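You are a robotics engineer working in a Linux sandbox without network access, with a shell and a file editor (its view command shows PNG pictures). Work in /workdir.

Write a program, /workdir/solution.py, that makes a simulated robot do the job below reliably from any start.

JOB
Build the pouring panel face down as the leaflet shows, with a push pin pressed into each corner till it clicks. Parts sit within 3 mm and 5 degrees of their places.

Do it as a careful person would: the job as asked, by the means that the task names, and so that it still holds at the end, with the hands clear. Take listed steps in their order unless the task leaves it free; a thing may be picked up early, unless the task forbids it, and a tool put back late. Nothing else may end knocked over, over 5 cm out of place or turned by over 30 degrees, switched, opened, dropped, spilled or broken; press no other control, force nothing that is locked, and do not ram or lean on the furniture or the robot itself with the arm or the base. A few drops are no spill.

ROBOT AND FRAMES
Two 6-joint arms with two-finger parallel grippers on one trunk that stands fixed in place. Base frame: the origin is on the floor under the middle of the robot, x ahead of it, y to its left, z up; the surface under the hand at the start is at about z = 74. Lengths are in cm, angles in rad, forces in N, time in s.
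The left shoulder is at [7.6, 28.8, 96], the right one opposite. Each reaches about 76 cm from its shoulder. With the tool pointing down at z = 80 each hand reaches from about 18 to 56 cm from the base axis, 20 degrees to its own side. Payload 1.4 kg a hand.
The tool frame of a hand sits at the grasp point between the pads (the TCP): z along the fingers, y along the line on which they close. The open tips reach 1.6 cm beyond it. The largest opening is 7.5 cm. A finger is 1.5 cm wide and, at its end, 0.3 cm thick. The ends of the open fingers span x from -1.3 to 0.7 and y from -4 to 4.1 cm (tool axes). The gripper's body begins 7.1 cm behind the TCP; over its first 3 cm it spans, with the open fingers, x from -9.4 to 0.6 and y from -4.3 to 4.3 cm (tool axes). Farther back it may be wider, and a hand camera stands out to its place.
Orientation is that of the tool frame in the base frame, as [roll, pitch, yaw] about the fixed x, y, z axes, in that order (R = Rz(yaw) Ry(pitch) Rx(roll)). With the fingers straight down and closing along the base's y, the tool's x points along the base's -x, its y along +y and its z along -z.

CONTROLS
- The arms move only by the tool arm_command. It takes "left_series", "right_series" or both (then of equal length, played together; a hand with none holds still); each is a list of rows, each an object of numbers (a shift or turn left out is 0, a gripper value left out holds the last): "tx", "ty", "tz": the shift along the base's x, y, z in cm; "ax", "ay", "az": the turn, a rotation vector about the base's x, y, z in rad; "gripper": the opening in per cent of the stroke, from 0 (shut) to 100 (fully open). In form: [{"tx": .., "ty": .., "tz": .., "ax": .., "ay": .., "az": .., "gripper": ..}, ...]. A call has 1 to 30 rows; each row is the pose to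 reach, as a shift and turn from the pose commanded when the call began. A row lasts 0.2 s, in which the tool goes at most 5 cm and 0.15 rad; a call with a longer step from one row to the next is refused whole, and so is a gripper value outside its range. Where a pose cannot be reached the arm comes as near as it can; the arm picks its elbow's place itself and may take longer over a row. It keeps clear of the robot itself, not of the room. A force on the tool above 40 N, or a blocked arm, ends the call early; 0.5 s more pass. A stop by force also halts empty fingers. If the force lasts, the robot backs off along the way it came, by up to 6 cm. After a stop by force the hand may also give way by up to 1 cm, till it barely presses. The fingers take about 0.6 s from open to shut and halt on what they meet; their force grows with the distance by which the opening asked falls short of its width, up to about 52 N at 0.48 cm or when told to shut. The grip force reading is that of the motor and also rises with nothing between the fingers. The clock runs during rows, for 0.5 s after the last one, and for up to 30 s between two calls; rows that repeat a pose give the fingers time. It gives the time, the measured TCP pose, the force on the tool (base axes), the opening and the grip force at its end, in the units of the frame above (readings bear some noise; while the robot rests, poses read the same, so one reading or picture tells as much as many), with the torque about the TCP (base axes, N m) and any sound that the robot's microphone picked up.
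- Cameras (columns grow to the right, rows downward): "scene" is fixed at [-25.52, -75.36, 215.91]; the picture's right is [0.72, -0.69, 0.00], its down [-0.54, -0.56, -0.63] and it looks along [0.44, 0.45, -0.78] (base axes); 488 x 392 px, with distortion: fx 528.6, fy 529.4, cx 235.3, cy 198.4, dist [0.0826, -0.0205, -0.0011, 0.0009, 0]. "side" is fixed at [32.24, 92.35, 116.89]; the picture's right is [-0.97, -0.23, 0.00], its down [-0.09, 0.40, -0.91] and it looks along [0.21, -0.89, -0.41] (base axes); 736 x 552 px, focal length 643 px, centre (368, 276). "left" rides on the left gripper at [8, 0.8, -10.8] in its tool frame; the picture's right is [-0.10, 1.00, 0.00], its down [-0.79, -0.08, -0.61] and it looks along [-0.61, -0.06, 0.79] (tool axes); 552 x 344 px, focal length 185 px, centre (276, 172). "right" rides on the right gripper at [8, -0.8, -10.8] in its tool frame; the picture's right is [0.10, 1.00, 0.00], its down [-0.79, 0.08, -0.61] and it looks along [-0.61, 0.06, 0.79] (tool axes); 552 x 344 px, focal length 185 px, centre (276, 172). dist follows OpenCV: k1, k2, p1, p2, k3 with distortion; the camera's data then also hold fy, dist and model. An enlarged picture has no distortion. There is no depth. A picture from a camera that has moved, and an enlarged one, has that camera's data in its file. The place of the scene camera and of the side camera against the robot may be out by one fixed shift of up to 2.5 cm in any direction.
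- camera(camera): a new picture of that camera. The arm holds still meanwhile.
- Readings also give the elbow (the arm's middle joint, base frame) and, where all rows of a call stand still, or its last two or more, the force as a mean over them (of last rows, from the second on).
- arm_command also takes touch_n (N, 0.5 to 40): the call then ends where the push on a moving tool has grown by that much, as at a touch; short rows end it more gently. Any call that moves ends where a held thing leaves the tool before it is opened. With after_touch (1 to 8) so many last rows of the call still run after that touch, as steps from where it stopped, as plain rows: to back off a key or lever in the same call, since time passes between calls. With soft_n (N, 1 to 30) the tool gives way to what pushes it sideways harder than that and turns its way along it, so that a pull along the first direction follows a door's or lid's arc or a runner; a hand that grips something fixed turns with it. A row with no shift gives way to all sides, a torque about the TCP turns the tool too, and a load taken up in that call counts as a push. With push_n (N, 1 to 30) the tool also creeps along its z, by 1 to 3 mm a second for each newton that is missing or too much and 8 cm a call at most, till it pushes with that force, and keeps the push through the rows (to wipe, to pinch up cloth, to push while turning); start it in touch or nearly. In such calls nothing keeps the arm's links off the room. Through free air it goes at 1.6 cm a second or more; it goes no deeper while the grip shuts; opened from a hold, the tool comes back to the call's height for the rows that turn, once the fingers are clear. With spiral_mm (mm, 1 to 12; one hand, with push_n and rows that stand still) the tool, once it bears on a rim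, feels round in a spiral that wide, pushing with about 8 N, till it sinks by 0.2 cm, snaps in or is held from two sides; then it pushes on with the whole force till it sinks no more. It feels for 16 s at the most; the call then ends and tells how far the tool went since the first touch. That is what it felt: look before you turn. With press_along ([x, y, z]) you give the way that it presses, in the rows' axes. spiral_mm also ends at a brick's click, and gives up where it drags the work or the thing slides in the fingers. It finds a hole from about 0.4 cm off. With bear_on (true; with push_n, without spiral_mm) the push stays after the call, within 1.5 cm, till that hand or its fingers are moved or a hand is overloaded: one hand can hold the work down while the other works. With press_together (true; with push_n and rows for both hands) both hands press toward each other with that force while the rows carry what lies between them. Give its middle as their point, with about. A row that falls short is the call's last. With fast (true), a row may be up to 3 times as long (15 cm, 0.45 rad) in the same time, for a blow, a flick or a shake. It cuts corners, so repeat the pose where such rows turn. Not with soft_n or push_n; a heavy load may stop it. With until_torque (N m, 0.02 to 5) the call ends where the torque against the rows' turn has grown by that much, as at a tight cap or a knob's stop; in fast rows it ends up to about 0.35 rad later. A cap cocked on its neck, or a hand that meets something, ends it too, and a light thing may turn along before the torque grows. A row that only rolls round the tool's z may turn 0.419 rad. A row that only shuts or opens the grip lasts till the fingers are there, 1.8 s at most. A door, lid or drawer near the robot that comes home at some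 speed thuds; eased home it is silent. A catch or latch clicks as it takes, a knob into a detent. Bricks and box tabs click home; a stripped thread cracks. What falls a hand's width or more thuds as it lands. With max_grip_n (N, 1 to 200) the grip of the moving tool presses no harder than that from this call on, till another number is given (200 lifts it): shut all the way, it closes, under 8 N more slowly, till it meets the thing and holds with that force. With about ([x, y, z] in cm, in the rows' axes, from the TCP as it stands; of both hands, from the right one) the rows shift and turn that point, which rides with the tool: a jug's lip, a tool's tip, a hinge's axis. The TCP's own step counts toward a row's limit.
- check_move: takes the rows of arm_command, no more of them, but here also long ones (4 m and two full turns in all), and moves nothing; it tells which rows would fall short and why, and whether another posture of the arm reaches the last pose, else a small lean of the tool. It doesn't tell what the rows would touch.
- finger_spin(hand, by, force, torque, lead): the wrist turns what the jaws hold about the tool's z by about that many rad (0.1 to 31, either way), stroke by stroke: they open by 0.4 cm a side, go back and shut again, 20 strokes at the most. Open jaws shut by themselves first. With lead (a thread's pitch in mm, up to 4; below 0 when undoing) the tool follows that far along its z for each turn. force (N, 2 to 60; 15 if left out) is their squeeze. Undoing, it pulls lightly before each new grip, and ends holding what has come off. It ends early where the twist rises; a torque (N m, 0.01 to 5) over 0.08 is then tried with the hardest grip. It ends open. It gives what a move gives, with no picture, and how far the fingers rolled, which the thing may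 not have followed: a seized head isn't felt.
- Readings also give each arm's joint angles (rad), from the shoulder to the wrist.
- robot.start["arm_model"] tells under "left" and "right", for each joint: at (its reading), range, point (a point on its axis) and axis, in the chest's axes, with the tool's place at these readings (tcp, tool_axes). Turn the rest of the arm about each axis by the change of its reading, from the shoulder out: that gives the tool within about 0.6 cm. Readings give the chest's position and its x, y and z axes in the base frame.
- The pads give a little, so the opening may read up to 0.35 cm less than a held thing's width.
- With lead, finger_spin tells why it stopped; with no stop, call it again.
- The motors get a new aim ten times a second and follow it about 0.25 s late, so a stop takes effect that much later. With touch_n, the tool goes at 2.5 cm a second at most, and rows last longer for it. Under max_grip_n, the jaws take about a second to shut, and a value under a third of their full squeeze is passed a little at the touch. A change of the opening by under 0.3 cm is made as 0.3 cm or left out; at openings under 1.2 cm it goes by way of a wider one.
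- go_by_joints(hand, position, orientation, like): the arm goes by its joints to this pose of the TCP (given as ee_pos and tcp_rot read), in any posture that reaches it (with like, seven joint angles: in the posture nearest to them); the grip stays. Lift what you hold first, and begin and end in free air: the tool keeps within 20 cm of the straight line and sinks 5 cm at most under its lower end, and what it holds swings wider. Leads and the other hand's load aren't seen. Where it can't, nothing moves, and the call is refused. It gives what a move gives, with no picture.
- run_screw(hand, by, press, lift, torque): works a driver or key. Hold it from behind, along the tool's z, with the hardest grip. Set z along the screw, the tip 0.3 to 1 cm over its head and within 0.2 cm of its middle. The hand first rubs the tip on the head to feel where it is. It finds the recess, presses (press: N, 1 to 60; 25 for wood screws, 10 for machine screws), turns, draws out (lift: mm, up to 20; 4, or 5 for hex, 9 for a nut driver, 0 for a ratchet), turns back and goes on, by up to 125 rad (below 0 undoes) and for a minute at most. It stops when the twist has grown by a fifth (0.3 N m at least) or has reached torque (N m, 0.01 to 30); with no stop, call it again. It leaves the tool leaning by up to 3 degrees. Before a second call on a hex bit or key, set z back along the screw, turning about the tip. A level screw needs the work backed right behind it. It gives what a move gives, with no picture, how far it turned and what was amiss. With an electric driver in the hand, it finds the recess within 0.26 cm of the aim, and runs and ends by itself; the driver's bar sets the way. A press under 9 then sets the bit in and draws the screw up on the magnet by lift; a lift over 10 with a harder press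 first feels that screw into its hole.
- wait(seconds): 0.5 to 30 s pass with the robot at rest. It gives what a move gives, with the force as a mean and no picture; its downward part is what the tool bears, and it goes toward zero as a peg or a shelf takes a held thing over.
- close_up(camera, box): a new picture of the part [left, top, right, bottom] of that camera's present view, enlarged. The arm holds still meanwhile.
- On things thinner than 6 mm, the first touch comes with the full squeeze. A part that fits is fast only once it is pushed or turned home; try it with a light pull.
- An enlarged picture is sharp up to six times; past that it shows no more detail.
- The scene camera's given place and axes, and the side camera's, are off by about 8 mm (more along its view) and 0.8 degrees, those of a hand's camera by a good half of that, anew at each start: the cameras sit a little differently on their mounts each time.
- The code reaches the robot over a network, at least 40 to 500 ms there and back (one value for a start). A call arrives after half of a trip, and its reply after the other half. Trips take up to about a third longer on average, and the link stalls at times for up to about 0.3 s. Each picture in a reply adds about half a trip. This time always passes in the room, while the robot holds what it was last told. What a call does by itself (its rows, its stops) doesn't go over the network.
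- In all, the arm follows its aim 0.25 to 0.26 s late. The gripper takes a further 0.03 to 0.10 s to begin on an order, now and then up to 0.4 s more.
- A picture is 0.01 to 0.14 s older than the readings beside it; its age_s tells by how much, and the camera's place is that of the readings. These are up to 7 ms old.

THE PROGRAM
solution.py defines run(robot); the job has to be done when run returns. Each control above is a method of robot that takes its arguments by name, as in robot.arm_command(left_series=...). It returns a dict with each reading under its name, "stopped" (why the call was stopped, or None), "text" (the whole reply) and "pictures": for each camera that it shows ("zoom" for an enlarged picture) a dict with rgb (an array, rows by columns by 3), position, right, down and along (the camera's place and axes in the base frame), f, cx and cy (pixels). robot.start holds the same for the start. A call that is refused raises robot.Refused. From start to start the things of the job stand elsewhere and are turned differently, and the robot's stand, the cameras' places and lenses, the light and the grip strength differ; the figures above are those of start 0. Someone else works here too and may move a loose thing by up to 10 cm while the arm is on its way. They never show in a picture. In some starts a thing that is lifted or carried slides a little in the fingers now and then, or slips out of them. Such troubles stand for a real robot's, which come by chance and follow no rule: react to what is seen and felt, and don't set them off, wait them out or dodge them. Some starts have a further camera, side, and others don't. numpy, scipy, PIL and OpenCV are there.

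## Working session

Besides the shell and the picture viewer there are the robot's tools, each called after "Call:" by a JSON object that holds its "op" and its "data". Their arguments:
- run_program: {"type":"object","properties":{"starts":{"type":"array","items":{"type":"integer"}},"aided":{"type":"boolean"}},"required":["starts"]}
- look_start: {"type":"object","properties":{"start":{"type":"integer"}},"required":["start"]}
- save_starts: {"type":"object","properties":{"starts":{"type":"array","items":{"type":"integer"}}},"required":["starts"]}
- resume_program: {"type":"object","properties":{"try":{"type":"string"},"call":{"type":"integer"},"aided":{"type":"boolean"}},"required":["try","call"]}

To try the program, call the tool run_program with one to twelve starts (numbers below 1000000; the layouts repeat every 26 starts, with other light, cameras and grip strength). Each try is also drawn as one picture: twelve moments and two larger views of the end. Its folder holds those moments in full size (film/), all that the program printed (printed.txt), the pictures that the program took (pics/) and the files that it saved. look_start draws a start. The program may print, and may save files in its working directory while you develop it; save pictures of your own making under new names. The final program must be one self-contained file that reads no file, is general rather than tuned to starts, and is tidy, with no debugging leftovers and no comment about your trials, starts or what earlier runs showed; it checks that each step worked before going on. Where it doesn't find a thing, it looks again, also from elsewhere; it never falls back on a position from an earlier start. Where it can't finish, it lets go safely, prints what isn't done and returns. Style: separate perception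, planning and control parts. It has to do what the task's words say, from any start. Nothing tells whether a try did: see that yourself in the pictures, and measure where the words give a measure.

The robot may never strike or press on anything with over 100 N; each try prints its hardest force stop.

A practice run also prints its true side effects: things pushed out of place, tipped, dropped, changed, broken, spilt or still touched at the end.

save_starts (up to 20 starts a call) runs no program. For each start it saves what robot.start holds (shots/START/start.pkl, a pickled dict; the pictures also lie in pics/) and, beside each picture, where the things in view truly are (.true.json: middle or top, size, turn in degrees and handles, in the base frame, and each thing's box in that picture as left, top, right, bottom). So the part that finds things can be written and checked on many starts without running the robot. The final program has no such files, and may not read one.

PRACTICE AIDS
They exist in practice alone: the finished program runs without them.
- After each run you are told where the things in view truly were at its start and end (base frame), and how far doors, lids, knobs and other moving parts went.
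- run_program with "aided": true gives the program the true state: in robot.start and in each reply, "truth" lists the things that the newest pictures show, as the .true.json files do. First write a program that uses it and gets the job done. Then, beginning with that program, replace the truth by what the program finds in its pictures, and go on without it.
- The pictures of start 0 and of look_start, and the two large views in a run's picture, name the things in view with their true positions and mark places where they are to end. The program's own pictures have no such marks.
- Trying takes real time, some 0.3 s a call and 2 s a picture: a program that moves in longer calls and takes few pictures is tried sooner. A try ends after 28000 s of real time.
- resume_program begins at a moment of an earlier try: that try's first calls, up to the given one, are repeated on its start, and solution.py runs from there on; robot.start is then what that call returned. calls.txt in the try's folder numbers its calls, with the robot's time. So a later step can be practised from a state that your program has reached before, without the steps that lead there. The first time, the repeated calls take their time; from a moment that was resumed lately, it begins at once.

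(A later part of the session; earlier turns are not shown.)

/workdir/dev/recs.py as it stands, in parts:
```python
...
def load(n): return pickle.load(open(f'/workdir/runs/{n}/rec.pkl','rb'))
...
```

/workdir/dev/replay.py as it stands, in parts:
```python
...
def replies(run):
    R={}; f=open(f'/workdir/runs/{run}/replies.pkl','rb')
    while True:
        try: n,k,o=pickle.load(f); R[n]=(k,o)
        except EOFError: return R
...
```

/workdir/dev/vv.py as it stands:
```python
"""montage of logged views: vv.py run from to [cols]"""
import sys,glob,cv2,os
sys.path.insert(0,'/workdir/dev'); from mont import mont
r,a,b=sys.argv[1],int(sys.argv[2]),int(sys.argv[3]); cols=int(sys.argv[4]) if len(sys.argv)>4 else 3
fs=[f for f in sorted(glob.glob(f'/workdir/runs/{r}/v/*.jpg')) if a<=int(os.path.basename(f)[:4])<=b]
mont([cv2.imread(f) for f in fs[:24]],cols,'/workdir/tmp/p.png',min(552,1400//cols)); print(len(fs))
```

```bash
cd /workdir; cat src/i_skills.py
```

```text
# Heights above its seat: at which a part meets its dowel, below which it is on it, and at which it comes to rest.
Heights = collections.namedtuple('Heights', 'entry on rest')
HEIGHTS = {LONG_BAR: Heights(DOWEL_HEIGHT, 1.2, 0.0), SHORT_BAR: Heights(DOWEL_HEIGHT - BAR_HEIGHT / 2, 0.8, 0.0),
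           BLOCK: Heights(BLOCK_PLATE, 0.35, 0.0), PIN: Heights(NEEDLE, 1.0, 0.85)}
PANEL_DOUBT = spread(0.3, 0.012, 0.15, 0.004)


def mating_points(shape):
    """The points of a part that have to meet the dowels."""
    if shape is PIN:
        return np.array([[0, 0, -NEEDLE]])
    return np.array([middle for middle, *_ in shape.rings[1::2]])


def misfit(part, panel, seat):
    """How far a part's mating points are from their places, in the panel's frame."""
    points = mating_points(part.shape)
    return carry(inverse(panel.pose) @ part.pose, points) - carry(seat, points)


class Inspector:
    """Looks at the work through the hand that does it; each check raises Trouble where things are amiss."""

    def __init__(self, robot):
        self.robot, self.scene = robot, robot.scene

    def lose(self, part):
        self.scene.forget(part)
        raise Trouble(f'a {part.shape.name} is not where it was')

    def doubt(self, part):
        """A part that is not seen on its seat gets a second look before it counts as lost."""
        if part is self.scene.doubted:
            self.lose(part)
        self.scene.doubted = part
        raise Trouble(f'a {part.shape.name} is not to be seen on its seat')

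    def check_panel(self, fit, *ignored):
        if fit.support(*(thing for thing in self.scene.assembly() if thing not in ignored))[0] < 0.42:
            self.scene.panel_lost = True
            raise Trouble('the panel is not where it was')

    def check_assembly(self, fit):
        """The uppermost parts may have been knocked off again, or may hang on top of a dowel."""
        DEBUG('audit', self.scene, fit)
        uppermost = next(filter(None, map(self.scene.mounted, (BLOCK, SHORT_BAR, LONG_BAR))), [])
        amiss = [part for part in uppermost if fit.misses(part, 0.36 if part.shape is BLOCK else 0.45)]
        self.check_panel(fit, *amiss[:1])
        for part in amiss:
            self.doubt(part)

    def measure_panel(self, hand, doubt, slack):
        scene = self.scene
        view = hand.look(scene.panel.corners())
        fit = align([view], scene.things, {scene.panel: doubt}, slack, scene.assembly())
        DEBUG('view', view, scene.assembly(), scene.things, f'panel {fit.support()[0]:.2f}')
        DEBUG('log', f'  panel {fit.support()[0]:.2f} at {scene.panel.pose[:3, 3]} {np.degrees(yaw_of(scene.panel.pose)):.1f}')
        self.check_panel(fit)

    def confirm(self, hand, part, afresh=False):
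        """Measures a lying part anew; afresh, it is also tried turned."""
        turns = {PIN: (0, 180), BLOCK: (0, 90, 180, 270)}.get(part.shape, (0,)) if afresh else (0,)
        around = (-16, -8, 0, 8, 16) if part.shape is PIN and afresh else (0,)
        groups = [[Body(part.shape, swung(part.pose, part.middle, (turn + more) * DEG)) for more in around]
                  for turn in turns]
        view = hand.look(part.corners(), margin=1.5)
        body, score = best_match(view, self.scene.without(part), groups, 1.2)
        DEBUG('log', f'  confirm {score:.2f} moved {step_between(part.pose, body.pose).round(2)}')
        if score < LIKELY - 0.1:
            self.lose(part)
        part.pose = body.pose

    def fit_load(self, hand, views, free, guesses=()):
        """Fits the held part as it was gripped, as otherwise guessed, and as if it had slid; keeps the best fit."""
        part, pads = hand.load, hand.pose @ make_pose(at=UP)
        fitted = [part] + self.scene.assembly() * bool(free)
        firm = (0.12, 0.12, 0.1), (0.006, 0.001, 0.015)
        if part.shape is PIN:
            firm = ((0.15, 0.15, 0.15), (0.1, 0.05, 0.1)) if guesses else ((0.08, 0.08, 0.08), (0.04, 0.03, 0.04))
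        slid = (0.6, 0.15, 0.6), (0.04, 0.25, 0.04)
        before, results = {thing: thing.pose for thing in free}, []
        for local, doubt in [(local, firm) for local in (hand.gripped, *guesses)] + [(hand.gripped, slid)]:
            part.local = local
            for thing, pose in before.items():
                thing.pose = pose
            fit = align(views, self.scene.things, free | {part: spread_in(pads, *doubt, part.pose)},
                        2.0 if doubt is slid else 0.8, fitted)
            deeper = (part.middle - carry(hand.pose @ local, part.shape.middle)) @ views[0].camera.pose[:3, 2]
            score = fit.support(part)[0] - (0.1 + 0.15 * abs(deeper) * (part.shape is PIN)) * (doubt is slid)
            results.append((score, doubt, fit, [thing.pose for thing in fit.things]))
        _, doubt, fit, poses = max(results, key=lambda result: result[0])
        for thing, pose in zip(fit.things, poses):
            thing.pose = pose
        DEBUG('view', views[0], fitted, self.scene.things, f'load {fit.support(part)[0]:.2f} {fit.support()[0]:.2f}')
        DEBUG('log', f'  load {"/".join(f"{r[2].support(part)[0]:.2f}" for r in results)} all {fit.support()[0]:.2f} gap {hand.gap} slip {step_between(hand.gripped, part.local).round(2)} ' + ''.join(f'panel {step_between(p, t.pose)[:3].round(2)}' for t, p in before.items()))
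        if free:
            self.check_assembly(fit)
        if fit.support(part)[0] < 0.35:
            part.local = hand.gripped
            hand.plan_to_lay_down()
            raise Trouble(f'the {part.shape.name} is not to be seen in the fingers')
        if guesses or doubt is slid:
            hand.gripped = part.local

    def check_load(self, hand, guesses=()):
        self.fit_load(hand, [hand.look(hand.load.corners(), margin=2.0)], {}, guesses)

    def seat_views(self, hand, part, seat, wide=True):
        """A close picture of a part and its nearer dowel and, for a bar or if wide, one of the whole panel."""
        panel, marks = self.scene.panel, mating_points(part.shape)
        mark = marks[norm(carry(part.pose, marks) - hand.camera().pose[:3, 3]).argmin()]
        small = part.shape in (PIN, BLOCK)
        near = carry(part.pose, mark), carry(panel.pose @ seat, mark), part.corners() if small else hand.pose[:3, 3]
        view = hand.look(np.vstack(near), margin=2.0)
        return [view, hand.look(panel.corners(), view.camera)] if wide or not small else [view]

    def inspect(self, hand, part, seat, height):
        """Checks that a part sits at about that height above its seat, and measures it; else finds how it lies."""
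        panel, things = self.scene.panel, self.scene.things
        part.ride_on(panel)
        part.local = raised(seat, height)
        views = self.seat_views(hand, part, seat)
        seated = lying(0.1, 0.01)
        if part.shape is PIN:
            seated = spread_in(part.pose @ make_pose(at=-NEEDLE * UP), (0.04, 0.04, 0.3), (0.08, 0.08, 0.01), part.pose)
        for doubt, slack in ((seated, 0.8), (spread(0.3, 0.1, 0.6), 2.0)):
            part.local = raised(seat, height)
            fit = align(views, things, {panel: PANEL_DOUBT, part: doubt}, slack, self.scene.assembly())
            off = misfit(part, panel, seat)
            DEBUG('view', views[0], self.scene.assembly(), things, f'inspect {fit.support(part)[0]:.2f} {fit.support()[0]:.2f}')
            DEBUG('log', f'  inspect {fit.support(part)[0]:.2f} all {fit.support()[0]:.2f} off {off.round(2).tolist()} tilt {part.local[:2, 2].round(2)}')
            if fit.support(part)[0] > 0.5:
                break
        else:
            part.local = raised(seat, height)
            self.check_panel(fit, part)
            self.doubt(part)
        DEBUG('audit', self.scene, fit)
        aside, above = (0.5, NEEDLE + 0.3) if part.shape is PIN else (0.25, 0.3)
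        if norm(off[:, :2]).max() > aside or off[:, 2].max() > above:
            part.ride_on(None)
            raise Trouble(f'a {part.shape.name} does not sit right')
        part.local = raised(seat, height)
        return off[:, 2].max()

    def review(self, part):
        """Looks at a part on its seat again, from close by and from elsewhere."""
        merits = {hand: lookouts.close_sight(part) for hand, lookouts in self.robot.lookouts.items()}
        hand = max(merits, key=lambda hand: merits[hand].max())
        self.robot.visit(hand, merits[hand])
        self.inspect(hand, part, part.local, 0.0)


class Seating:
    """Brings the part in a hand down onto its dowels. Heights and shifts aside count from the part's seat."""

    def __init__(self, inspector, hand, seat):
        self.inspector, self.hand, self.seat = inspector, hand, seat
        self.part, self.panel = hand.load, inspector.scene.panel
        self.entry, self.on, self.rest = HEIGHTS[self.part.shape]

    def at(self, height, aside=0.0):
        """The tool pose that holds the part there, and the part's mating points in the tool frame."""
        pose = self.panel.pose @ shifted(self.seat, height * UP + aside)
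        return pose @ inverse(self.part.local), carry(self.part.local, mating_points(self.part.shape))

    def misfit(self):
        return misfit(self.part, self.panel, self.seat)

    def sight(self, wide=False):
        views = self.inspector.seat_views(self.hand, self.part, self.seat, wide)
        self.inspector.fit_load(self.hand, views, {self.panel: PANEL_DOUBT})
        DEBUG('log', f'  seen {self.misfit().round(2).tolist()}')

    def line_up(self, height, aside):
        self.hand.slide(self.at(height, aside)[0])
        self.hand.settle(*self.at(height, aside), within=0.2, tries=3, depth=0.25)
        self.sight()

    def goes_on(self, aside):
        """Lowers the part further, if its dowels have let it pass; tells whether it is then seen to be on them."""
        for leeway in (0.0, 0.03, 0.06):
            if self.misfit()[:, 2].min() > self.entry + 0.03:
                return False
            self.hand.creep(*self.at(self.rest - 0.2, aside))
            DEBUG('log', f'  down {self.misfit().round(2).tolist()}')
            self.sight()
            off = self.misfit()
            beside = norm(off[:, :2]).max()
            if beside > 0.25 or off[:, 2].max() < self.on + leeway * (beside < 0.15):
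                return beside <= 0.25
        return False

    def plunge_on(self):
        """A bar or a pin is lined up by eye and let down, a little elsewhere each time; tells whether it went on."""
        hand, ready, drift = self.hand, self.entry + 0.7, np.zeros(3)
        for attempt in range(5):
            aside = 0.1 * rot_z(2.4 * attempt)[0] * (attempt > 1) - drift
            self.line_up(ready, aside)
            turn, way = hand.arm.steepest(*self.at(self.entry))
            lead = (0.3 * UP + 0.3 * way) @ self.panel.pose[:3, :3]
            hand.creep(*self.at(self.entry + 0.3, aside - lead))
            hand.settle(*self.at(self.entry + 0.3, aside - lead), way=way)
            DEBUG('log', f'  entry {(self.misfit() + lead).round(2).tolist()} joint {np.abs(turn).argmax()} way {way.round(2)} aside {aside.round(2)}')
            hand.plunge(turn, *self.at(self.entry - 0.3))
            DEBUG('log', f'  plunged {self.misfit().round(2).tolist()}')
            if self.goes_on(aside):
                return True
            off = self.misfit()
            drift = np.clip(drift + 0.5 * off.mean(0) * (1, 1, 0), -0.2, 0.2)
            hand.withdraw(max(ready - off[:, 2].min(), 0.4))
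        return False

    def slip_in(self):
        """A block's foot is let down inside its corner and drawn against both bars, which guide it onto the dowel.

        Tells whether the foot got in. A finger may come to rest on a bar, so the block need not go all the way down.
        """
        hand, ready, outward = self.hand, self.entry + 0.4, np.sign(self.seat[:3, 3]) * (1, 1, 0)
        for inset in (0.3, 0.5, 0.7):
            self.line_up(BLOCK_HEIGHT, -inset * outward)
            hand.creep(*self.at(ready, -inset * outward))
            self.line_up(ready, -0.1 * outward)
            DEBUG('log', f'  entry {self.misfit().round(2).tolist()} tips {(self.misfit()[0, 2] + self.panel.pose[2, 3] + BAR_HEIGHT - carry(hand.pose, [(x, 0, FINGER_TIP) for x in (0.73, -0.45)])[:, 2].min()):.2f} out {outward}')
            if self.misfit()[0, 2] < ready + 0.35:
                break
            hand.withdraw(1.0)
        else:
            return False
        for height, tries in ((self.entry + 0.25, 7), (0.2, 4), (0.1, 4)):
            hand.settle(*self.at(height, 0.2 * outward), within=0.12, tries=tries)
            DEBUG('log', f'  down {self.misfit().round(2).tolist()} {hand.reply[hand.name + "_force"]}')
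            self.sight()
            if self.misfit()[0, 2] < self.on:
                break
        return True


class Worker:
    """The things that a hand can do with a part; each raises Trouble where it doesn't come off."""

    def __init__(self, robot):
        self.robot, self.scene = robot, robot.scene
        self.inspector = Inspector(robot)

    def hover(self, hand, tool, gap=None):
        self.robot.use(hand)
        self.robot.go(hand, hand.arm.motors_for(backed(tool, HOVER)), gap)

    def close_on(self, move, take):
        """Goes down to a pose from just above it, and grips there."""
        hand, name = move.hand, move.part.shape.name
        hand.slide(backed(take, 2.2))
        hand.settle(backed(take, 2.2), within=0.25, depth=0.4)
        if hand.creep(take) > 0.6:
            raise Trouble(f'the fingers do not get down to the {name}')
        hand.settle(take, within=0.15, tries=5, depth=0.12)
        hand.grip(0)
        DEBUG('log', f'  grip {hand.gap} of {move.grasp.width:.1f} miss {hand.miss(take, hand.TIPS)[0].round(2)} z {take[:3, 2].round(2)} y {take[:3, 1].round(2)}')
        if not -0.7 < hand.gap - move.grasp.width < 0.5:
            hand.grip(move.grasp.opening)
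            raise Trouble(f'the fingers have not got the {name}')

    def draw_panel(self, move):
        """Takes hold of a bar on the panel, and by it slides the panel to a new pose."""
        hand, panel = move.hand, self.scene.panel
        grip = inverse(panel.pose) @ move.take
        self.hover(hand, move.take, move.grasp.opening)
        self.inspector.measure_panel(hand, PANEL_DOUBT, 1.5)
        self.close_on(move, panel.pose @ grip)
        before = hand.pose
        hand.creep(move.put @ grip)
        hand.settle(move.put @ grip, within=0.5, tries=8, depth=1.0)
        hand.relax()
        moved = hand.pose @ inverse(before) @ panel.pose
        panel.pose = flat_pose(*moved[:2, 3], PANEL_Z, yaw_of(moved))
        hand.grip(move.grasp.opening)
        hand.withdraw()
        self.inspector.measure_panel(hand, spread(0.7, 0.04, 0.15, 0.004), 2.5)

    def pick(self, move):
        hand, part = move.hand, move.part
        grasp = inverse(part.pose) @ move.take
        self.hover(hand, move.take, move.grasp.opening)
        self.inspector.confirm(hand, part, afresh=True)
        change = step_between(move.take, part.pose @ grasp)
        if norm(change[:3]) > 1.0 or norm(change[3:]) > 0.15:
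            return
        hand.slide(backed(part.pose @ grasp, 2.6))
        self.inspector.confirm(hand, part)
        take = part.pose @ grasp
        self.close_on(move, take)
        squared = Body(part.shape, take @ inverse(move.grasp.pose))
        below = (part.middle - squared.middle) * UP
        across = (hand.miss(take, UP) - below) @ take[:3, 1] * take[:3, 1]
        as_lain = inverse(hand.pose) @ shifted(rolled(part.pose, squared.pose[:3, 1]), across)
        part.pose = shifted(squared.pose, below + across)
        hand.hold(part, move.grasp)
        hand.withdraw()
        self.inspector.check_load(hand, [as_lain if part.shape is PIN else part.local])

    def rake(self, stroke):
        """Draws a part along with the free end of the bar in the hand; the part has to be found anew afterwards."""
        hand, bar = stroke.move.hand, stroke.move.part
        self.hover(hand, raised(stroke.start, 1.0) @ inverse(bar.local))
        self.inspector.check_load(hand)
        tool = stroke.start @ inverse(bar.local)
        ends = carry(bar.local, mating_points(bar.shape))
        end = ends[[norm(ends).argmax()]]
        hand.slide(raised(tool, 2.5))
        hand.creep(tool, end)
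        DEBUG('stage', hand, stroke, 'touch')
        hand.creep(shifted(tool, stroke.shift), end)
        DEBUG('stage', hand, stroke, 'drawn')
        hand.slide(shifted(tool, stroke.shift - unit(stroke.shift) + 0.5 * UP))
        hand.withdraw()
        stroke.part.pose = shifted(stroke.part.pose, stroke.shift - RUN_UP * unit(stroke.shift))
        self.scene.forget(stroke.part)

    def lay_down(self, move):
        hand, part = move.hand, move.part
        self.hover(hand, move.put @ inverse(part.local))
        with contextlib.suppress(Trouble):
            self.inspector.check_load(hand)
        tool = move.put @ inverse(part.local)
        hand.slide(backed(tool, 1.0))
        hand.creep(tool)
        hand.relax()
        hand.release(move.grasp.opening)
        hand.withdraw()
        part.pose = move.put
        if move.grasp.tilt is not None:
            self.scene.forget(part)
        elif part.shape is PIN:
            self.inspector.confirm(hand, part, afresh=True)

    def let_down(self, hand):
        """Lowers the load right where it is till it rests on something, and lets go; it has to be found anew."""
        part = hand.load
        hand.withdraw(0.5)
        hand.creep(raised(hand.pose, TABLE_Z - part.corners()[:, 2].min()))
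        hand.relax()
        hand.release(hand.grasp.opening)
        self.scene.forget(part)
        hand.withdraw()

    def mount(self, move):
        hand, part = move.hand, move.part
        seating = Seating(self.inspector, hand, move.seat)
        self.hover(hand, seating.at(0)[0])
        seating.sight(wide=True)
        if not (seating.slip_in() if part.shape is BLOCK else seating.plunge_on()):
            hand.plan_to_lay_down()
            raise Trouble(f'the {part.shape.name} does not go on its dowel')
        hand.relax(2.0)
        hand.release(move.grasp.opening)
        hand.withdraw()
        self.inspector.inspect(hand, part, move.seat, seating.rest)

    def press(self, pin, hand, tool):
        """Takes a standing pin by its head from above and pushes it home; between pushes it is left to right itself."""
        panel, rest = self.scene.panel, HEIGHTS[PIN].rest
        seat = raised(pin.local, -rest)
        grasp = inverse(pin.pose) @ tool
        DEBUG('log', f'  {hand.name} q {hand.arm.motors_for(tool).round(2)} lean {np.degrees(angle_between(tool[:3, 2], -UP)):.0f}')
        self.hover(hand, tool, 4.0)
        self.inspector.inspect(hand, pin, seat, rest)
        home = panel.pose @ seat @ grasp
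        hand.slide(raised(home, rest + 2.8))
        hand.settle(raised(home, rest + 2.8), within=0.2, depth=0.4)
        if hand.creep(raised(home, rest)) > 0.6:
            raise Trouble('the fingers do not get down to the pin')
        for attempt in range(5):
            aside = 0.15 * rot_z(2.1 * attempt)[0] * (attempt > 1)
            hand.settle(shifted(home, aside + UP * (0.6 if attempt else rest)), np.array([PRESS_POINT]))
            hand.grip(0)
            DEBUG('log', f'  grip {hand.gap} {hand.miss(home, PRESS_POINT).round(2)}')
            if abs(hand.gap - PIN_WIDTH) > 0.4:
                hand.grip(4.0)
                raise Trouble('the fingers have not got the pin to press it')
            snapped = hand.push_down(shifted(home, aside), PRESS_POINT, PRESS_FORCE if attempt else 8.0)
            hand.grip(4.0)
            if snapped:
                break
        hand.withdraw()
        if self.inspector.inspect(hand, pin, seat, 0.0 if snapped else rest) > 0.2 and not snapped:
            raise Trouble('a pin does not click')
        pin.local = seat
```

```bash
cd /workdir; cat src/g_control.py src/j_job.py
```

```text
# ================================================================== control

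class Hand:
    """Moves one arm and its fingers, and takes pictures with its camera."""

    ROW_KEYS = ('tx', 'ty', 'tz', 'ax', 'ay', 'az')
    TIPS = np.array([(0.1, -1, FINGER_TIP), (0.1, 1, FINGER_TIP)])
    TOUCH = 3.2         # an upward force that the joints' friction does not account for
    LAG_LIMIT = 11.3    # with its aim farther off than this, the arm counts as blocked

    def __init__(self, robot, name):
        self.robot, self.name = robot, name
        self.arm = Arm(name, robot.start)
        self.q = self.aim = self.goal = self.arm.solve(read_pose(robot.start, name))
        self.play = 0.0
        self.gain = 1.0
        self.load = self.gripped = None     # the part in the fingers, and its pose there when it last moved
        self.grasp = None                   # how that part was meant to be taken
        self.heard = ''
        self.stopped = False
        self.note(robot.start)
        picture = robot.start['pictures'][name]
        self.lens = dict(picture, rgb=np.zeros_like(picture['rgb']))

    def listen(self, reply):
        self.heard += str(reply.get('heard') or '')
        return reply

    def note(self, reply):
        q = self.arm.solve(read_pose(reply, self.name), least_bend=0.0)
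        self.play = float(np.clip(self.play + (q[0] - self.q[0]) / self.arm.errors[PLAY], -1, 1))
        self.q, self.reply = q, self.listen(reply)
        self.gap = reply[self.name + '_finger_gap']
        self.pose = self.arm.tool(q, self.play)

    def send(self, aims, gap=None, **options):
        """Plays one row for each set of joint angles."""
        for begin in range(0, len(aims), 30):
            chunk = np.array(aims[begin:begin + 30])
            steps = step_between(self.arm.frames(self.aim)[-1], self.arm.frames(chunk)[-1])
            rows = [dict(zip(self.ROW_KEYS, map(float, step))) for step in steps]
            if gap is not None:
                rows[0]['gripper'] = float(np.clip(100 * gap / FULL_GAP, 0, 100))
            self.note(self.robot.arm_command(**{self.name + '_series': rows}, **options))
            self.aim = chunk[-1]
            if self.reply['stopped'] or 'out of reach' in self.reply['text']:
                self.aim, self.goal, self.stopped = self.q, self.q, True
                raise Trouble(f'the {self.name} arm was stopped: {self.reply["stopped"] or "out of reach"}')

    def follow(self, path, pace=1.0, rest=2, keep_trim=False, **options):
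        """Runs along joint angles, easing in and out. The trim is what the aim needs beyond the goal."""
        trim = (self.aim - self.goal) * keep_trim
        corners = np.vstack([self.aim, np.array(path) + trim])
        fine = np.vstack([np.linspace(a, b, 12, endpoint=False) for a, b in zip(corners, corners[1:])] + [corners[-1]])
        poses = self.arm.frames(fine)[-1]
        steps = step_between(poses[:-1], poses[1:])
        turns = np.maximum(norm(steps[:, 3:]), np.abs(np.diff(fine, axis=0)).max(1))
        effort = np.maximum(norm(steps[:, :3]) / 4, turns / 0.12)
        done = np.r_[0, np.cumsum(effort / pace + 1e-9)]
        count = int(done[-1]) + 1 + 2 * (done[-1] > 1.5)
        speed = np.minimum(np.minimum(np.arange(count), np.arange(count)[::-1]) + 1, 3)
        times = np.r_[np.cumsum(speed) / speed.sum(), np.ones(rest)] * done[-1]
        self.goal = np.array(path[-1])
        self.send(np.array([np.interp(times, done, joint) for joint in fine.T]).T, **options)

    def travel(self, path, **options):
        """Follows a path through free air, and makes sure that it has got there."""
        for _ in range(3):
            self.follow(path, **options)
            if np.abs(self.q - self.goal).max() < 0.035:
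                return
            self.aim, path = self.q, path[-1:]
        raise Trouble(f'the {self.name} arm does not get where it should')

    def slide(self, pose, pace=0.4, keep_trim=True, **options):
        """Takes the tool straight to a pose."""
        start = self.arm.tool(self.goal)
        step = step_between(start, pose)
        count = int(max(norm(step[:3]), norm(step[3:]) * 10)) + 1
        poses = np.array([nudged(start, step * (k + 1) / count) for k in range(count)])
        self.follow(self.arm.bounded(self.arm.motors_for(poses)), pace, keep_trim=keep_trim, **options)

    def miss(self, pose, points):
        """Where points of the tool frame are, less where they would be at pose."""
        return carry(self.pose, points) - carry(pose, points)

    def edge_to(self, pose):
        """A short move that also makes up for some of what the joints' friction has held back."""
        error = self.goal - self.q
        error[0] += self.play * self.arm.errors[PLAY]
        old, self.goal = self.goal, self.arm.bounded(self.arm.motors_for(pose))
        self.send([self.aim + self.goal - old + np.clip(0.6 * error, -0.015, 0.015)] * 2)

    def settle(self, pose, points=TIPS, within=0.08, tries=12, way=-UP, depth=0.2):
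        """Edges toward a pose till the points are that near their places, across the way down and in depth."""
        for _ in range(tries):
            miss = self.miss(pose, points)
            if norm(miss + miss[:, 2:] * way).max() < within and np.abs(miss[:, 2]).max() < depth:
                break
            self.edge_to(pose)

    def plunge(self, turn, pose, points):
        """Lowers points to their height at pose by one joint, while friction keeps the other joints still."""
        depth = self.miss(pose, points)[:, 2].mean()
        self.goal = self.goal + depth * turn
        for _ in range(int(depth / 0.3) + 4):
            self.send([self.aim + 0.3 * turn])
            if self.miss(pose, points)[:, 2].mean() < 0.05:
                break

    def creep(self, pose, points=TIPS):
        """Goes down to a pose in short steps, till something holds the points up; tells how much too high they end."""
        start = self.arm.tool(self.goal)
        way = step_between(start, pose)
        count, done = int(norm(way[:3]) / 0.33) + 1, 1
        for _ in range(count + 6):
            goal = nudged(start, way * done / count)
            self.edge_to(goal)
            behind = self.miss(goal, points)[:, 2].max() > 0.5
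            done += not behind
            if done > count or (behind and self.reply[self.name + '_force'][2] > self.TOUCH):
                break
        return self.miss(pose, points)[:, 2].max()

    def push_down(self, pose, point, most):
        """Presses a point of the tool down with a growing force, till it snaps; tells whether it did.

        Far from the shoulder the arm gives way too much for a plumb push, so there it also pushes a little outward.
        """
        q = self.arm.motors_for(pose)
        outward = unit((pose[:3, 3] - self.arm.root) * (1, 1, 0))
        self.heard = ''
        for force in np.linspace(0, most, int(most / 4) + 1)[1:]:
            lags = (self.arm.lag_for(q, force * (slant * outward - UP), point) for slant in np.linspace(0, 0.35, 15))
            lag = next((lag for lag in lags if norm(lag @ self.arm.slope(q, point)) < self.LAG_LIMIT), None)
            if lag is None:
                break
            self.follow([q + lag], pace=0.3, rest=3)
            DEBUG('log', f'   push {force:.0f} {self.miss(pose, point).round(2)} {self.reply[self.name + "_force"]}')
            if 'snap' in self.heard or self.miss(pose, point)[2] < -1.8:
                break
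        self.follow([q], pace=0.4)
        return 'snap' in self.heard

    def relax(self, force=0.0):
        """Stops pressing on whatever is touched, but for that force downward."""
        self.follow([self.q + self.arm.lag_for(self.q, -force * UP, np.zeros(3))], pace=0.3)

    def withdraw(self, by=HOVER):
        """Goes straight up with a load or shut fingers, and along the pads with open ones."""
        self.goal = self.q
        self.slide((raised if self.load or self.gap < 1 else backed)(self.pose, by), pace=0.5, keep_trim=False)

    def resync(self):
        """After a stop the robot's aim is not known exactly, so it is set anew, in free air."""
        pose = self.arm.frames(self.q)[-1]
        self.aim = self.goal = self.q
        self.note(self.robot.go_by_joints(
            hand=self.name, position=pose[:3, 3].tolist(), like=np.insert(self.q, 2, 0).tolist(),
            orientation=Rotation.from_matrix(pose[:3, :3]).as_euler('xyz').tolist()))
        self.stopped = False

    def grip(self, gap):
        self.send([self.aim] * 4, gap=gap)

    def hold(self, part, grasp):
        self.load, self.grasp = part, grasp
        part.ride_on(self)
        self.gripped = part.local

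    def plan_to_lay_down(self):
        """Notes that the part is not to be mounted as it is held."""
        self.grasp = self.grasp._replace(final=False)

    def release(self, gap):
        part, self.load = self.load, None
        part.ride_on(None)
        self.grip(gap)

    def camera(self):
        mount = self.arm.mount()
        return Camera(self.pose @ mount, [(hand_shape(round(self.gap + 0.1, 1), self.arm.side), inverse(mount))])

    def in_view(self, camera):
        return camera.bodies() + [self.load] * (self.load is not None)

    def look(self, points=None, camera=None, margin=1.0):
        """A picture; with points, enlarged to the part of the view that holds them and a margin."""
        camera = camera or self.camera()
        if points is None:
            return View(self.listen(self.robot.camera(camera=self.name))['pictures'][self.name], camera, self.gain)
        whole = View(self.lens, camera)
        pixels, depth = whole.project(np.atleast_2d(points))
        pixels = np.clip(pixels, 0, whole.size)
        low, high = pixels.min(0), pixels.max(0)
        share = np.clip(((high - low + 2 * margin * whole.focal / max(depth.min(), 8)) / whole.size).max(), 1 / 6, 1)
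        corner = np.clip((low + high - share * whole.size) / 2, 0, (1 - share) * whole.size)
        box = [int(v) for v in (*corner, *(corner + share * whole.size))]
        return View(self.listen(self.robot.close_up(camera=self.name, box=box))['pictures']['zoom'], camera, self.gain)


# ====================================================================== job

class Job:
    """Works through the leaflet; each step is chosen by how things then stand."""

    STEPS = 150
    PATIENCE = 8    # steps that may fail in a row
    STROKES = 14
    GATHERINGS = 10
    DRAWS = 5

    def __init__(self, robot):
        self.refused = robot.Refused
        self.scene = Scene()
        self.robot = Robot(robot, self.scene)
        self.survey = Survey(self.robot)
        self.planner = Planner(self.scene, self.robot.hands)
        self.worker = Worker(self.robot)
        self.strokes = self.gatherings = self.draws = 0

    def holder(self):
        return next((hand for hand in self.robot.hands if hand.load), None)

    def standing_pins(self):
        return [pin for pin in self.scene.mounted(PIN) if pin.local[2, 3] > DOWEL_HEIGHT + 0.1]

    def left_to_do(self):
        """How many parts of each kind are not yet in place, for the kinds that have any."""
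        left = {shape: len(free_seats(self.scene, shape)) for shape in PARTS}
        left[PIN] += len(self.standing_pins())
        return {shape.name: count for shape, count in left.items() if count}

    def find_missing(self):
        """Looks for what has just gone missing, and for a missing part that is due."""
        scene = self.scene
        if scene.panel_lost:
            self.survey.find_panel_again(self.robot.out[-1])
        scene.panel.pose = flat_pose(*scene.panel.pose[:2, 3], PANEL_Z, yaw_of(scene.panel.pose))
        if scene.doubted in scene.assembly():
            self.worker.inspector.review(scene.doubted)
        scene.doubted = None
        for shape in filter(scene.missing, PARTS):
            if shape in scene.last_seen or (shape is scene.due() and not scene.loose(shape)):
                self.survey.search([shape], scene.last_seen.pop(shape, None))

    def place_panel(self):
        """Draws the panel to where it can be worked on, if it lies elsewhere; tells whether it did."""
        goal = None if self.holder() or self.draws == self.DRAWS else self.planner.panel_goal()
        move = None if goal is None else self.planner.panel_move(goal)
        if move:
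            DEBUG('log', f'pull {move.hand.name} from {self.scene.panel.pose[:2, 3]} to {goal[:2, 3]}')
            self.draws += 1
            with self.planner.attempt(move.hand, move.take):
                self.worker.draw_panel(move)
        return bool(move)

    def press_pin(self):
        """Presses a pin home, if one stands ready; tells whether it did."""
        pins = [] if self.holder() else self.standing_pins()
        if pins:
            DEBUG('log', 'press')
            hand, tool = self.planner.press_pose(pins[0], self.robot.out[-1])
            with self.planner.attempt(hand, tool):
                self.worker.press(pins[0], hand, tool)
        return bool(pins)

    def take(self, move):
        with self.planner.attempt(move.hand, move.take):
            self.worker.pick(move)

    def last_rake(self):
        return sum(len(self.scene.loose(shape)) for shape in BARS) == 1

    def fetch(self):
        """While there is a bar to rake with, works on bringing in a part out of reach; tells whether it did."""
        holder = self.holder()
        if self.strokes == self.STROKES or self.scene.due() not in BARS or (holder and holder.load.shape not in BARS):
            return False
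        stroke = cheapest_of(stroke for stroke in self.planner.strokes() if stroke.move.part.base is holder)
        if stroke and holder:
            DEBUG('log', f'fetch {stroke.part.shape.name} {stroke.part.middle.round(1)} by {stroke.shift.round(1)} cost {stroke.cost:.1f} bar x {stroke.start[:3, 0].round(2)} z {stroke.start[:3, 2].round(2)}')
            self.strokes += 1
            if self.last_rake() or holder.load.shape is not self.scene.due():
                holder.plan_to_lay_down()
            with self.planner.attempt(holder, stroke.start @ stroke.move.grasp.pose):
                self.worker.rake(stroke)
        elif stroke:
            DEBUG('log', f'pick rake {stroke.move.hand.name} {stroke.move.part.shape.name} for {stroke.part.middle.round()} cost {stroke.cost:.1f}')
            self.take(stroke.move)
        return bool(stroke)

    def move_aside(self, parts):
        """The cheapest move that takes up one of these parts to lay it down where it can be taken again; or None."""
        return cheapest_of(self.planner.next_move([part], free_seats(self.scene, part.shape), direct=False)
                           for part in parts)

    def gather(self):
        """Takes up a part that is not due, to lay it elsewhere; tells whether it did.

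        That is a part on the panel or, before the last rake is used up, one near the end of the arms' reach.
        """
        scene, planner = self.scene, self.planner
        parts = [part for part in scene.lying() if part.shape is not scene.due()
                 and (scene.on_panel(part) or (self.last_rake() and planner.distance(part.middle) > FAR))]
        if self.holder() or self.gatherings == self.GATHERINGS:
            return False
        move = self.move_aside(parts)
        if move:
            DEBUG('log', f'pick far {move.part.shape.name} {move.hand.name} cost {move.cost:.1f} from {move.part.middle.round()} to {move.put[:3, 3].round()}')
            self.gatherings += 1
            self.take(move)
        return bool(move)

    def bring(self):
        """Takes the next step on a part's way to its seat; a panel that has to be drawn gets its handiest bar first."""
        scene, planner, holder = self.scene, self.planner, self.holder()
        shape = holder.load.shape if holder else scene.due()
        seats = free_seats(scene, shape)
        if len(scene.assembly()) == 1 and planner.panel_goal() is not None:
            seats = [min(seats, key=lambda seat: abs((scene.panel.pose @ seat)[0, 0, 3] - HANDY_X))]
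        if holder:
            move = planner.next_move([holder.load], seats, shape is scene.due()) or planner.set_down(holder.load)
        else:
            parts = scene.loose(shape)
            in_the_way = (part for part in scene.lying() if part.shape is not shape and scene.beside(part, parts))
            move = (planner.next_move(list(filter(scene.on_panel, parts)), seats) or planner.next_move(parts, seats)
                    or self.move_aside(in_the_way))
        if move is None:
            if holder:
                return self.worker.let_down(holder)
            for part in scene.loose(shape) or scene.lying():
                scene.forget(part)
            raise Trouble(f'there is no way for a {shape.name}')
        DEBUG('log', f'{"pick" if not holder else "lay" if move.seat is None else "mount"} {shape.name} {move.hand.name} cost {move.cost:.1f} from {move.part.middle.round()} to {move.put[:3, 3].round()} relay {move.seat is None} q {move.hand.arm.motors_for(move.put @ move.grasp.pose).round(2)}')
        if not holder:
            return self.take(move)
        with planner.attempt(holder, move.put @ move.grasp.pose):
            (self.worker.lay_down if move.seat is None else self.worker.mount)(move)

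    def step(self):
        if not self.scene.surveyed():
            return self.survey.begin()
        self.find_missing()
        if not (self.press_pin() or self.place_panel() or self.fetch() or self.gather()):
            self.bring()

    def succeeds(self, action):
        """Does something, and takes the hands clear if it goes wrong; tells whether it went well."""
        troubles = Trouble, self.refused
        try:
            action()
            return True
        except troubles as trouble:
            DEBUG('log', f'TROUBLE {trouble}')
            print(f'Setback: {trouble}.')
        with contextlib.suppress(*troubles):
            self.robot.recover()
        return False

    def build(self):
        failures = 0
        for _ in range(self.STEPS):
            if not self.left_to_do() or failures == self.PATIENCE:
                break
            DEBUG('step', self)
            failures = 0 if self.succeeds(self.step) else failures + 1

    def lay_down(self):
        move = self.planner.set_down(self.holder().load)
        if move is None:
            raise Trouble(f'there is no place for the {self.holder().load.shape.name}')
        self.worker.lay_down(move)

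    def leave(self):
        """Puts down what a hand still holds, and takes both hands away; tells whether they are clear."""
        for action in [self.lay_down] * 2 + [lambda: self.worker.let_down(self.holder())] * 2:
            if self.holder():
                self.succeeds(action)
        return any(self.succeeds(self.robot.park) for _ in range(3))


def run(robot):
    job = Job(robot)
    job.build()
    if not job.leave():
        print('Not done: the hands are not clear of the work.')
    for name, count in job.left_to_do().items():
        print(f'Not done: {count} x {name} not in place.')
```

```bash
cd /workdir; cat dev/lg.sh; dev/lg.sh 054_start216 300 325 200 | head -60; ls runs | tail -30
```

```text
#!/bin/bash
# lg.sh run from to : compact log
awk -v a=$2 -v b=$3 '$1>=a && $1<=b' /workdir/runs/$1/log.txt | sed -E 's/([^0-9])-?0\.0?( |\]|,)/\10\2/g; s/ +/ /g; s/\[ /[/g; s/ \]/]/g; s/([^0-9])0\.([0-9])/\1.\2/g; s/,//g' | cut -c1-${4:-200}
 300 confirm .95 moved [-.04 .17 .05 0 0 0]
 300 pick short bar left cost 2.1 from [61. 9. 75.] to [43. 23. 75.] relay False q [.23 .36 2.37 -.05 1.69 .22]
 303 confirm .95 moved [.19 -.2 .11 0 0 0]
 305 confirm .94 moved [.05 -.06 -.01 0 0 0]
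 320 ! None | stopped in row 2 (left hand): the force on the tool passed its limit at 40 N (the readings are from after the stop); the commanded pose is now the measured one
 320 TROUBLE the left arm was stopped: stopped in row 2 (left hand): the force on the tool passed its limit at 40 N (the readings are from after the stop); the commanded pose is now the measured one
 322 pick short bar left cost 2.4 from [62. 9. 75.] to [43. 23. 75.] relay False q [.18 .72 1.75 .73 1.57 .18]
 325 confirm .86 moved [-.14 .12 .04 0 0 0]
051_start178
052_start178
053_start171
053_start178
053_start200
053_start201
053_start202
053_start203
053_start204
053_start205
054_start208
054_start209
054_start210
054_start211
054_start212
054_start213
054_start214
054_start215
054_start216
054_start217
054_start218
054_start219
055_start208
056_start208
057_start208
058_start217
059_start217
060_start208
061_start208
replay
```

```bash
cd /workdir; python3 tmp/rd.py 054_start216 303 322 left; cat tmp/rd.py; python3 dev/vv.py 054_start216 300 326 3
```

```text
304 483.9 [60.6, 12.47, 79.78] [2.97, 0.424, 1.431] [-5.1, 1.1, 0.5] 4.2 0.1 
306 485.6 [60.73, 12.43, 79.47] [2.967, 0.424, 1.427] [1.0, -0.8, 1.5] 4.2 0.2 
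307 486.7 [60.04, 12.3, 77.71] [2.995, 0.424, 1.431] [5.9, -0.8, -0.6] 4.2 0.1 
308 487.8 [60.38, 12.06, 78.91] [2.98, 0.429, 1.416] [-6.4, 2.5, 0.7] 4.2 0.3 
309 488.8 [60.66, 11.93, 78.79] [2.971, 0.429, 1.412] [-7.3, 1.5, 0.0] 4.2 0.1 
310 489.9 [60.12, 11.91, 77.21] [2.993, 0.428, 1.422] [6.1, -0.2, -0.1] 4.2 0.0 
311 490.9 [60.73, 11.78, 78.41] [2.967, 0.431, 1.412] [-6.4, 2.1, -0.2] 4.2 0.1 
312 492.2 [59.94, 12.03, 76.7] [3.002, 0.426, 1.426] [-6.6, 1.1, -0.1] 4.2 0.0 
313 493.2 [61.15, 11.81, 78.8] [2.95, 0.433, 1.407] [-1.1, 0.6, 0.8] 4.2 0.0 
314 494.3 [60.16, 12.16, 76.54] [2.998, 0.426, 1.428] [6.2, -2.1, -0.7] 4.2 0.1 
315 495.4 [61.12, 11.96, 78.24] [2.955, 0.431, 1.41] [-5.3, 1.0, 0.3] 4.2 0.1 
316 496.4 [60.59, 12.13, 77.01] [2.981, 0.426, 1.421] [4.3, -0.9, 0.5] 4.2 0.1 
317 497.6 [60.76, 12.12, 76.96] [2.974, 0.426, 1.419] [8.4, -3.0, -0.2] 4.2 0.0 
318 498.6 [60.56, 12.19, 76.45] [2.983, 0.426, 1.423] [2.8, -1.0, 1.2] 4.2 0.5 
319 499.7 [61.19, 12.1, 77.37] [2.958, 0.428, 1.414] [-7.8, 1.9, 1.4] 4.2 0.0 
320 500.8 [60.98, 12.07, 76.5] [2.964, 0.429, 1.415] [8.2, -2.4, 0.6] 4.2 0.3 
321 502.8 [60.05, 12.24, 81.45] [2.979, 0.428, 1.421] [-3.3, 1.4, -0.7] 4.2 0.0 
322 503.7 [59.97, 12.26, 81.29] [2.984, 0.428, 1.421] [7.8, -1.6, 0.0] 4.2 0.1 
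import pickle,sys
run,a,b,h=sys.argv[1],int(sys.argv[2]),int(sys.argv[3]),sys.argv[4]
f=open(f'/workdir/runs/{run}/replies.pkl','rb')
while True:
    try: n,k,o=pickle.load(f)
    except EOFError: break
    if a<=n<=b and 'clock' in o: print(n,o['clock'],o[h+'_ee_pos'],o[h+'_tcp_rot'],o[h+'_force'],o[h+'_finger_gap'],o[h+'_finger_force'],o.get('heard') or '')
4
```

```bash
cd /workdir; python3 - <<'E'
import pickle,numpy as np
f=open('/workdir/runs/054_start216/replies.pkl','rb')
while True:
    try: n,k,o=pickle.load(f)
    except EOFError: break
    if 301<=n<=322 and 'clock' in o:
        s=k.get('left_series') if isinstance(k,dict) else None
        print(n,o['left_joint angles'], len(s) if s else k if not isinstance(k,dict) else '', {a:round(b,3) for a,b in s[-1].items()} if s else '')
E
cat src/e_kinematics.py
```

```text
301 [-0.888, 0.227, 0.0, 1.501, 1.419, 1.574, 0.014] arm_command 
302 [0.267, 1.189, 0.0, 0.6, 1.112, 1.182, -1.358] arm_command 
304 [0.269, 1.264, 0.0, 0.557, 1.08, 1.182, -1.356] arm_command 
306 [0.271, 1.269, 0.0, 0.56, 1.068, 1.182, -1.356] arm_command 
307 [0.274, 1.276, 0.0, 0.611, 1.035, 1.176, -1.361] arm_command 
308 [0.276, 1.278, 0.0, 0.562, 1.07, 1.173, -1.368] arm_command 
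309 [0.278, 1.293, 0.0, 0.538, 1.072, 1.173, -1.368] arm_command 
310 [0.279, 1.302, 0.0, 0.579, 1.042, 1.173, -1.365] arm_command 
311 [0.278, 1.299, 0.0, 0.545, 1.056, 1.173, -1.365] arm_command 
312 [0.279, 1.306, 0.0, 0.593, 1.033, 1.173, -1.365] arm_command 
313 [0.276, 1.304, 0.0, 0.52, 1.059, 1.173, -1.365] arm_command 
314 [0.274, 1.316, 0.0, 0.578, 1.035, 1.173, -1.365] arm_command 
315 [0.274, 1.307, 0.0, 0.534, 1.045, 1.173, -1.365] arm_command 
316 [0.274, 1.318, 0.0, 0.56, 1.035, 1.176, -1.365] arm_command 
317 [0.274, 1.318, 0.0, 0.562, 1.028, 1.176, -1.365] arm_command 
318 [0.274, 1.319, 0.0, 0.576, 1.018, 1.176, -1.365] arm_command 
319 [0.272, 1.323, 0.0, 0.538, 1.031, 1.176, -1.367] arm_command 
320 [0.272, 1.323, 0.0, 0.571, 1.004, 1.175, -1.365] arm_command 
321 [0.274, 1.236, 0.0, 0.548, 1.127, 1.175, -1.365] arm_command 
322 [0.274, 1.236, 0.0, 0.55, 1.129, 1.175, -1.365] go_by_joints 


# =============================================================== kinematics

SHOULDER_OUT, UPPER_ARM, FOREARM, FOREARM_OFFSET, WRIST = 2.0, 26.4, 24.5, 6.0, 7.4
WRIST_TO_TCP = np.array([4.4, 0.0, 16.63])
STIFFNESS = np.array([80, 80, 75, 10, 10, 10])     # of the motors, in N m / rad
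LINK_MASSES = ((1, (0, 0, 13), 1.2), (2, (-5, 0, 12), 1.0), (3, (0, 0, 5), 0.45), (4, (0, 0, 3), 0.35),
               (5, (0, 0, 8), 0.7))

# What the motors' readings leave out, each with its usual size and its spread.
ZERO, BASE, SAG, PLAY, MOUNT = slice(0, 6), slice(6, 12), slice(12, 16), 16, slice(17, 23)
ERROR_MEAN = np.r_[np.zeros(10), -DEG, 0, np.array([0.05, 0.05, 0.55, 1.1, 0.15]) * DEG, np.zeros(6)]
ERROR_SPREAD = np.r_[np.array([0.5, 0.6, 0.6, 3, 3, 3]) * DEG, 1.2, 0.8, 0.5, np.array([0.3, 0.6, 0.6]) * DEG,
                     np.array([0.03, 0.07, 0.12, 0.35, 0.03]) * DEG, 0.4, 0.4, 0.5, np.full(3, 0.4 * DEG)]


def read_pose(reply, name):
    return make_pose(Rotation.from_euler('xyz', reply[name + '_tcp_rot']).as_matrix(), reply[name + '_ee_pos'])


def tool_pose(at, yaw=0.0, lean=0.0):
    """Fingers down and the camera behind them, facing yaw; lean swings the fingers that way."""
    return make_pose(rot_z(yaw) @ rot_y(-lean) @ np.diag([-1.0, 1.0, -1.0]), at)


class Arm:
    """One arm: as its motors see it (frames, solve), and as it truly stands (links, tool, motors_for)."""

    def __init__(self, name, start):
        model = start['arm_model'][name]
        self.name = name
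        self.side = -1 if name == 'left' else 1
        self.low, self.high = np.delete(model['range'], 2, axis=0).T
        self.root = np.array(start['chest position']) + [*model['point'][0][:2], model['point'][1][2]]
        self.errors = ERROR_MEAN.copy()
        self.nominal_mount = inverse(read_pose(start, name)) @ picture_pose(start['pictures'][name])

    def frames(self, angles):
        q = np.moveaxis(angles, -1, 0)
        steps = (make_pose(rot_z(self.side * q[0]), self.root),
                 make_pose(rot_y(q[1]), (SHOULDER_OUT, 0, 0)),
                 make_pose(rot_y(q[2]), (0, 0, UPPER_ARM)),
                 make_pose(rot_y(q[3]), (-FOREARM_OFFSET, 0, FOREARM)),
                 make_pose(rot_x(self.side * (q[4] - np.pi / 2)), (0, 0, WRIST)),
                 make_pose(rot_z(self.side * q[5])),
                 make_pose(at=WRIST_TO_TCP))
        return list(itertools.accumulate(steps, np.matmul))

    def solve(self, pose, least_bend=0.26):
        """The joint angles for a tool pose, elbow up; where it is too far off, the elbow still keeps that bend."""
        wrist = pose[..., :3, 3] - pose[..., :3, :3] @ WRIST_TO_TCP - self.root
        heading = np.arctan2(wrist[..., 1], wrist[..., 0])
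        local = rot_z(-heading) @ pose[..., :3, :3]
        pitch = np.arctan2(local[..., 0, 2], local[..., 2, 2]) % (2 * np.pi)
        swing = -np.arcsin(np.clip(local[..., 1, 2], -1, 1))
        roll = yaw_of(rot_x(-swing) @ rot_y(-pitch) @ local)
        out = norm(wrist[..., :2]) - SHOULDER_OUT - WRIST * np.sin(pitch)
        up = wrist[..., 2] - WRIST * np.cos(pitch)
        forearm = np.hypot(FOREARM, FOREARM_OFFSET)
        cosine = (out ** 2 + up ** 2 - UPPER_ARM ** 2 - forearm ** 2) / (2 * UPPER_ARM * forearm)
        cosine = np.clip(cosine, -1, np.cos(least_bend))
        bend = np.arccos(cosine)
        shoulder = np.arctan2(out, up) - np.arctan2(forearm * np.sin(bend), UPPER_ARM + forearm * cosine)
        elbow = bend + np.arctan2(FOREARM_OFFSET, FOREARM)
        return np.stack([self.side * heading, shoulder, elbow, pitch - shoulder - elbow,
                         np.pi / 2 + self.side * swing, self.side * roll], -1)

    def bounded(self, q):
        """The nearest joint angles that keep off the stops."""
        return np.clip(q, self.low + 0.03, self.high - 0.03)

    def slack(self, q, errors):
        """How far the links stand from the motors' angles."""
        frames = self.frames(q)
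        slack = errors[ZERO] + np.zeros_like(q)
        for joint, give in zip((1, 2, 3, 4), errors[SAG]):
            axis = frames[4][..., :3, 0] * self.side if joint == 4 else frames[0][..., :3, 1]
            lever = sum(mass * (carry(frames[link], at) - frames[joint][..., :3, 3])
                        for link, at, mass in LINK_MASSES if link >= joint)
            slack[..., joint] += give * 0.098 * (lever[..., 0] * axis[..., 1] - lever[..., 1] * axis[..., 0])
        return slack

    def base_error(self, errors):
        return nudged(make_pose(at=self.root), errors[BASE]) @ make_pose(at=-self.root)

    def links(self, q, play=0.0, errors=None):
        """The true frames; play, from -1 to 1, tells on which side the first joint's gear bears."""
        errors = self.errors if errors is None else errors
        angles = q + self.slack(q, errors)
        angles[..., 0] -= play * errors[PLAY]
        base = self.base_error(errors)
        return [base @ frame for frame in self.frames(angles)]

    def tool(self, q, play=0.0):
        return self.links(q, play)[-1]

    def mount(self, errors=None):
        """The camera's pose in the tool frame."""
        return nudged(self.nominal_mount, (self.errors if errors is None else errors)[MOUNT])

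    def motors_for(self, pose, rough=False):
        angles = self.solve(inverse(self.base_error(self.errors)) @ pose)
        q = angles - self.errors[ZERO]
        return q if rough else angles - self.slack(q, self.errors)

    def slope(self, q, point):
        """How a point of the tool moves with each joint."""
        return (carry(self.frames(q + 1e-4 * np.eye(6))[-1], point) - carry(self.frames(q)[-1], point)) / 1e-4

    def lag_for(self, q, force, point):
        """How far the motors must aim beyond q for a point of the tool to push with that force."""
        return self.slope(q, point) @ force / 100 * (1 / STIFFNESS + np.r_[0, self.errors[SAG], 0])

    def steepest(self, pose, points):
        """The turn of one joint alone that takes the points 1 cm lower most steeply, and the way that they go."""
        slopes = np.array([self.slope(self.motors_for(pose), point) for point in points])
        mean = slopes.mean(0)
        joint = np.argmax(np.abs(mean[:, 2]) / (norm(mean) + norm(np.ptp(slopes, axis=0)) + 3))
        return -np.eye(6)[joint] / mean[joint, 2], -mean[joint] / mean[joint, 2]


class Calibration:
    """Learns an arm's errors from how its camera saw the panel; with anchored, the panel's place is known."""

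    SIGHTING_DOUBT = spread(0.06, 0.002)

    def __init__(self, arm, panel, anchored):
        self.arm, self.panel = arm, panel
        self.mean = np.r_[ERROR_MEAN, panel.pose[:2, 3], yaw_of(panel.pose)]
        self.spread = np.r_[ERROR_SPREAD, np.array([6, 6, 0.2]) * (1e-4 if anchored else 1)]
        self.state = np.zeros(len(self.mean))
        self.covariance = np.eye(len(self.mean))
        self.sightings = []

    def unpack(self, state):
        *errors, x, y, yaw = self.mean + self.spread * state
        return np.array(errors), flat_pose(x, y, PANEL_Z, yaw)

    def predict(self, state, q, play):
        errors, panel = self.unpack(state)
        return inverse(panel) @ self.arm.links(q, play, errors)[-1] @ self.arm.mount(errors)

    def doubt(self, q):
        """The covariance of the camera's pose against the panel at these joint angles."""
        trials = np.array([self.predict(self.state + step, q, 0.0) for step in 1e-3 * np.eye(len(self.state))])
        slope = step_between(self.panel.pose @ self.predict(self.state, q, 0.0), self.panel.pose @ trials) / 1e-3
        return np.einsum('a...i,ab,b...j->...ij', slope, self.covariance, slope, optimize=True)

    def add(self, q, play, camera, doubt):
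        weight = np.linalg.cholesky(np.linalg.inv(doubt + self.SIGHTING_DOUBT))
        self.sightings.append((q, play, inverse(self.panel.pose) @ camera, weight))
        qs, plays, seen, weights = map(np.array, zip(*self.sightings))

        def misses(state):
            steps = step_between(self.panel.pose @ self.predict(state, qs, plays), self.panel.pose @ seen)
            scaled = (steps[:, None] @ weights)[:, 0]
            return np.r_[(scaled / (1 + (scaled ** 2).sum(1, keepdims=True) / 100) ** 0.25).ravel(), state]

        best = least_squares(misses, self.state, method='lm', xtol=1e-3, ftol=1e-3)
        self.state, self.covariance = best.x, np.linalg.inv(best.jac.T @ best.jac)
        self.arm.errors, self.panel.pose = self.unpack(self.state)
```

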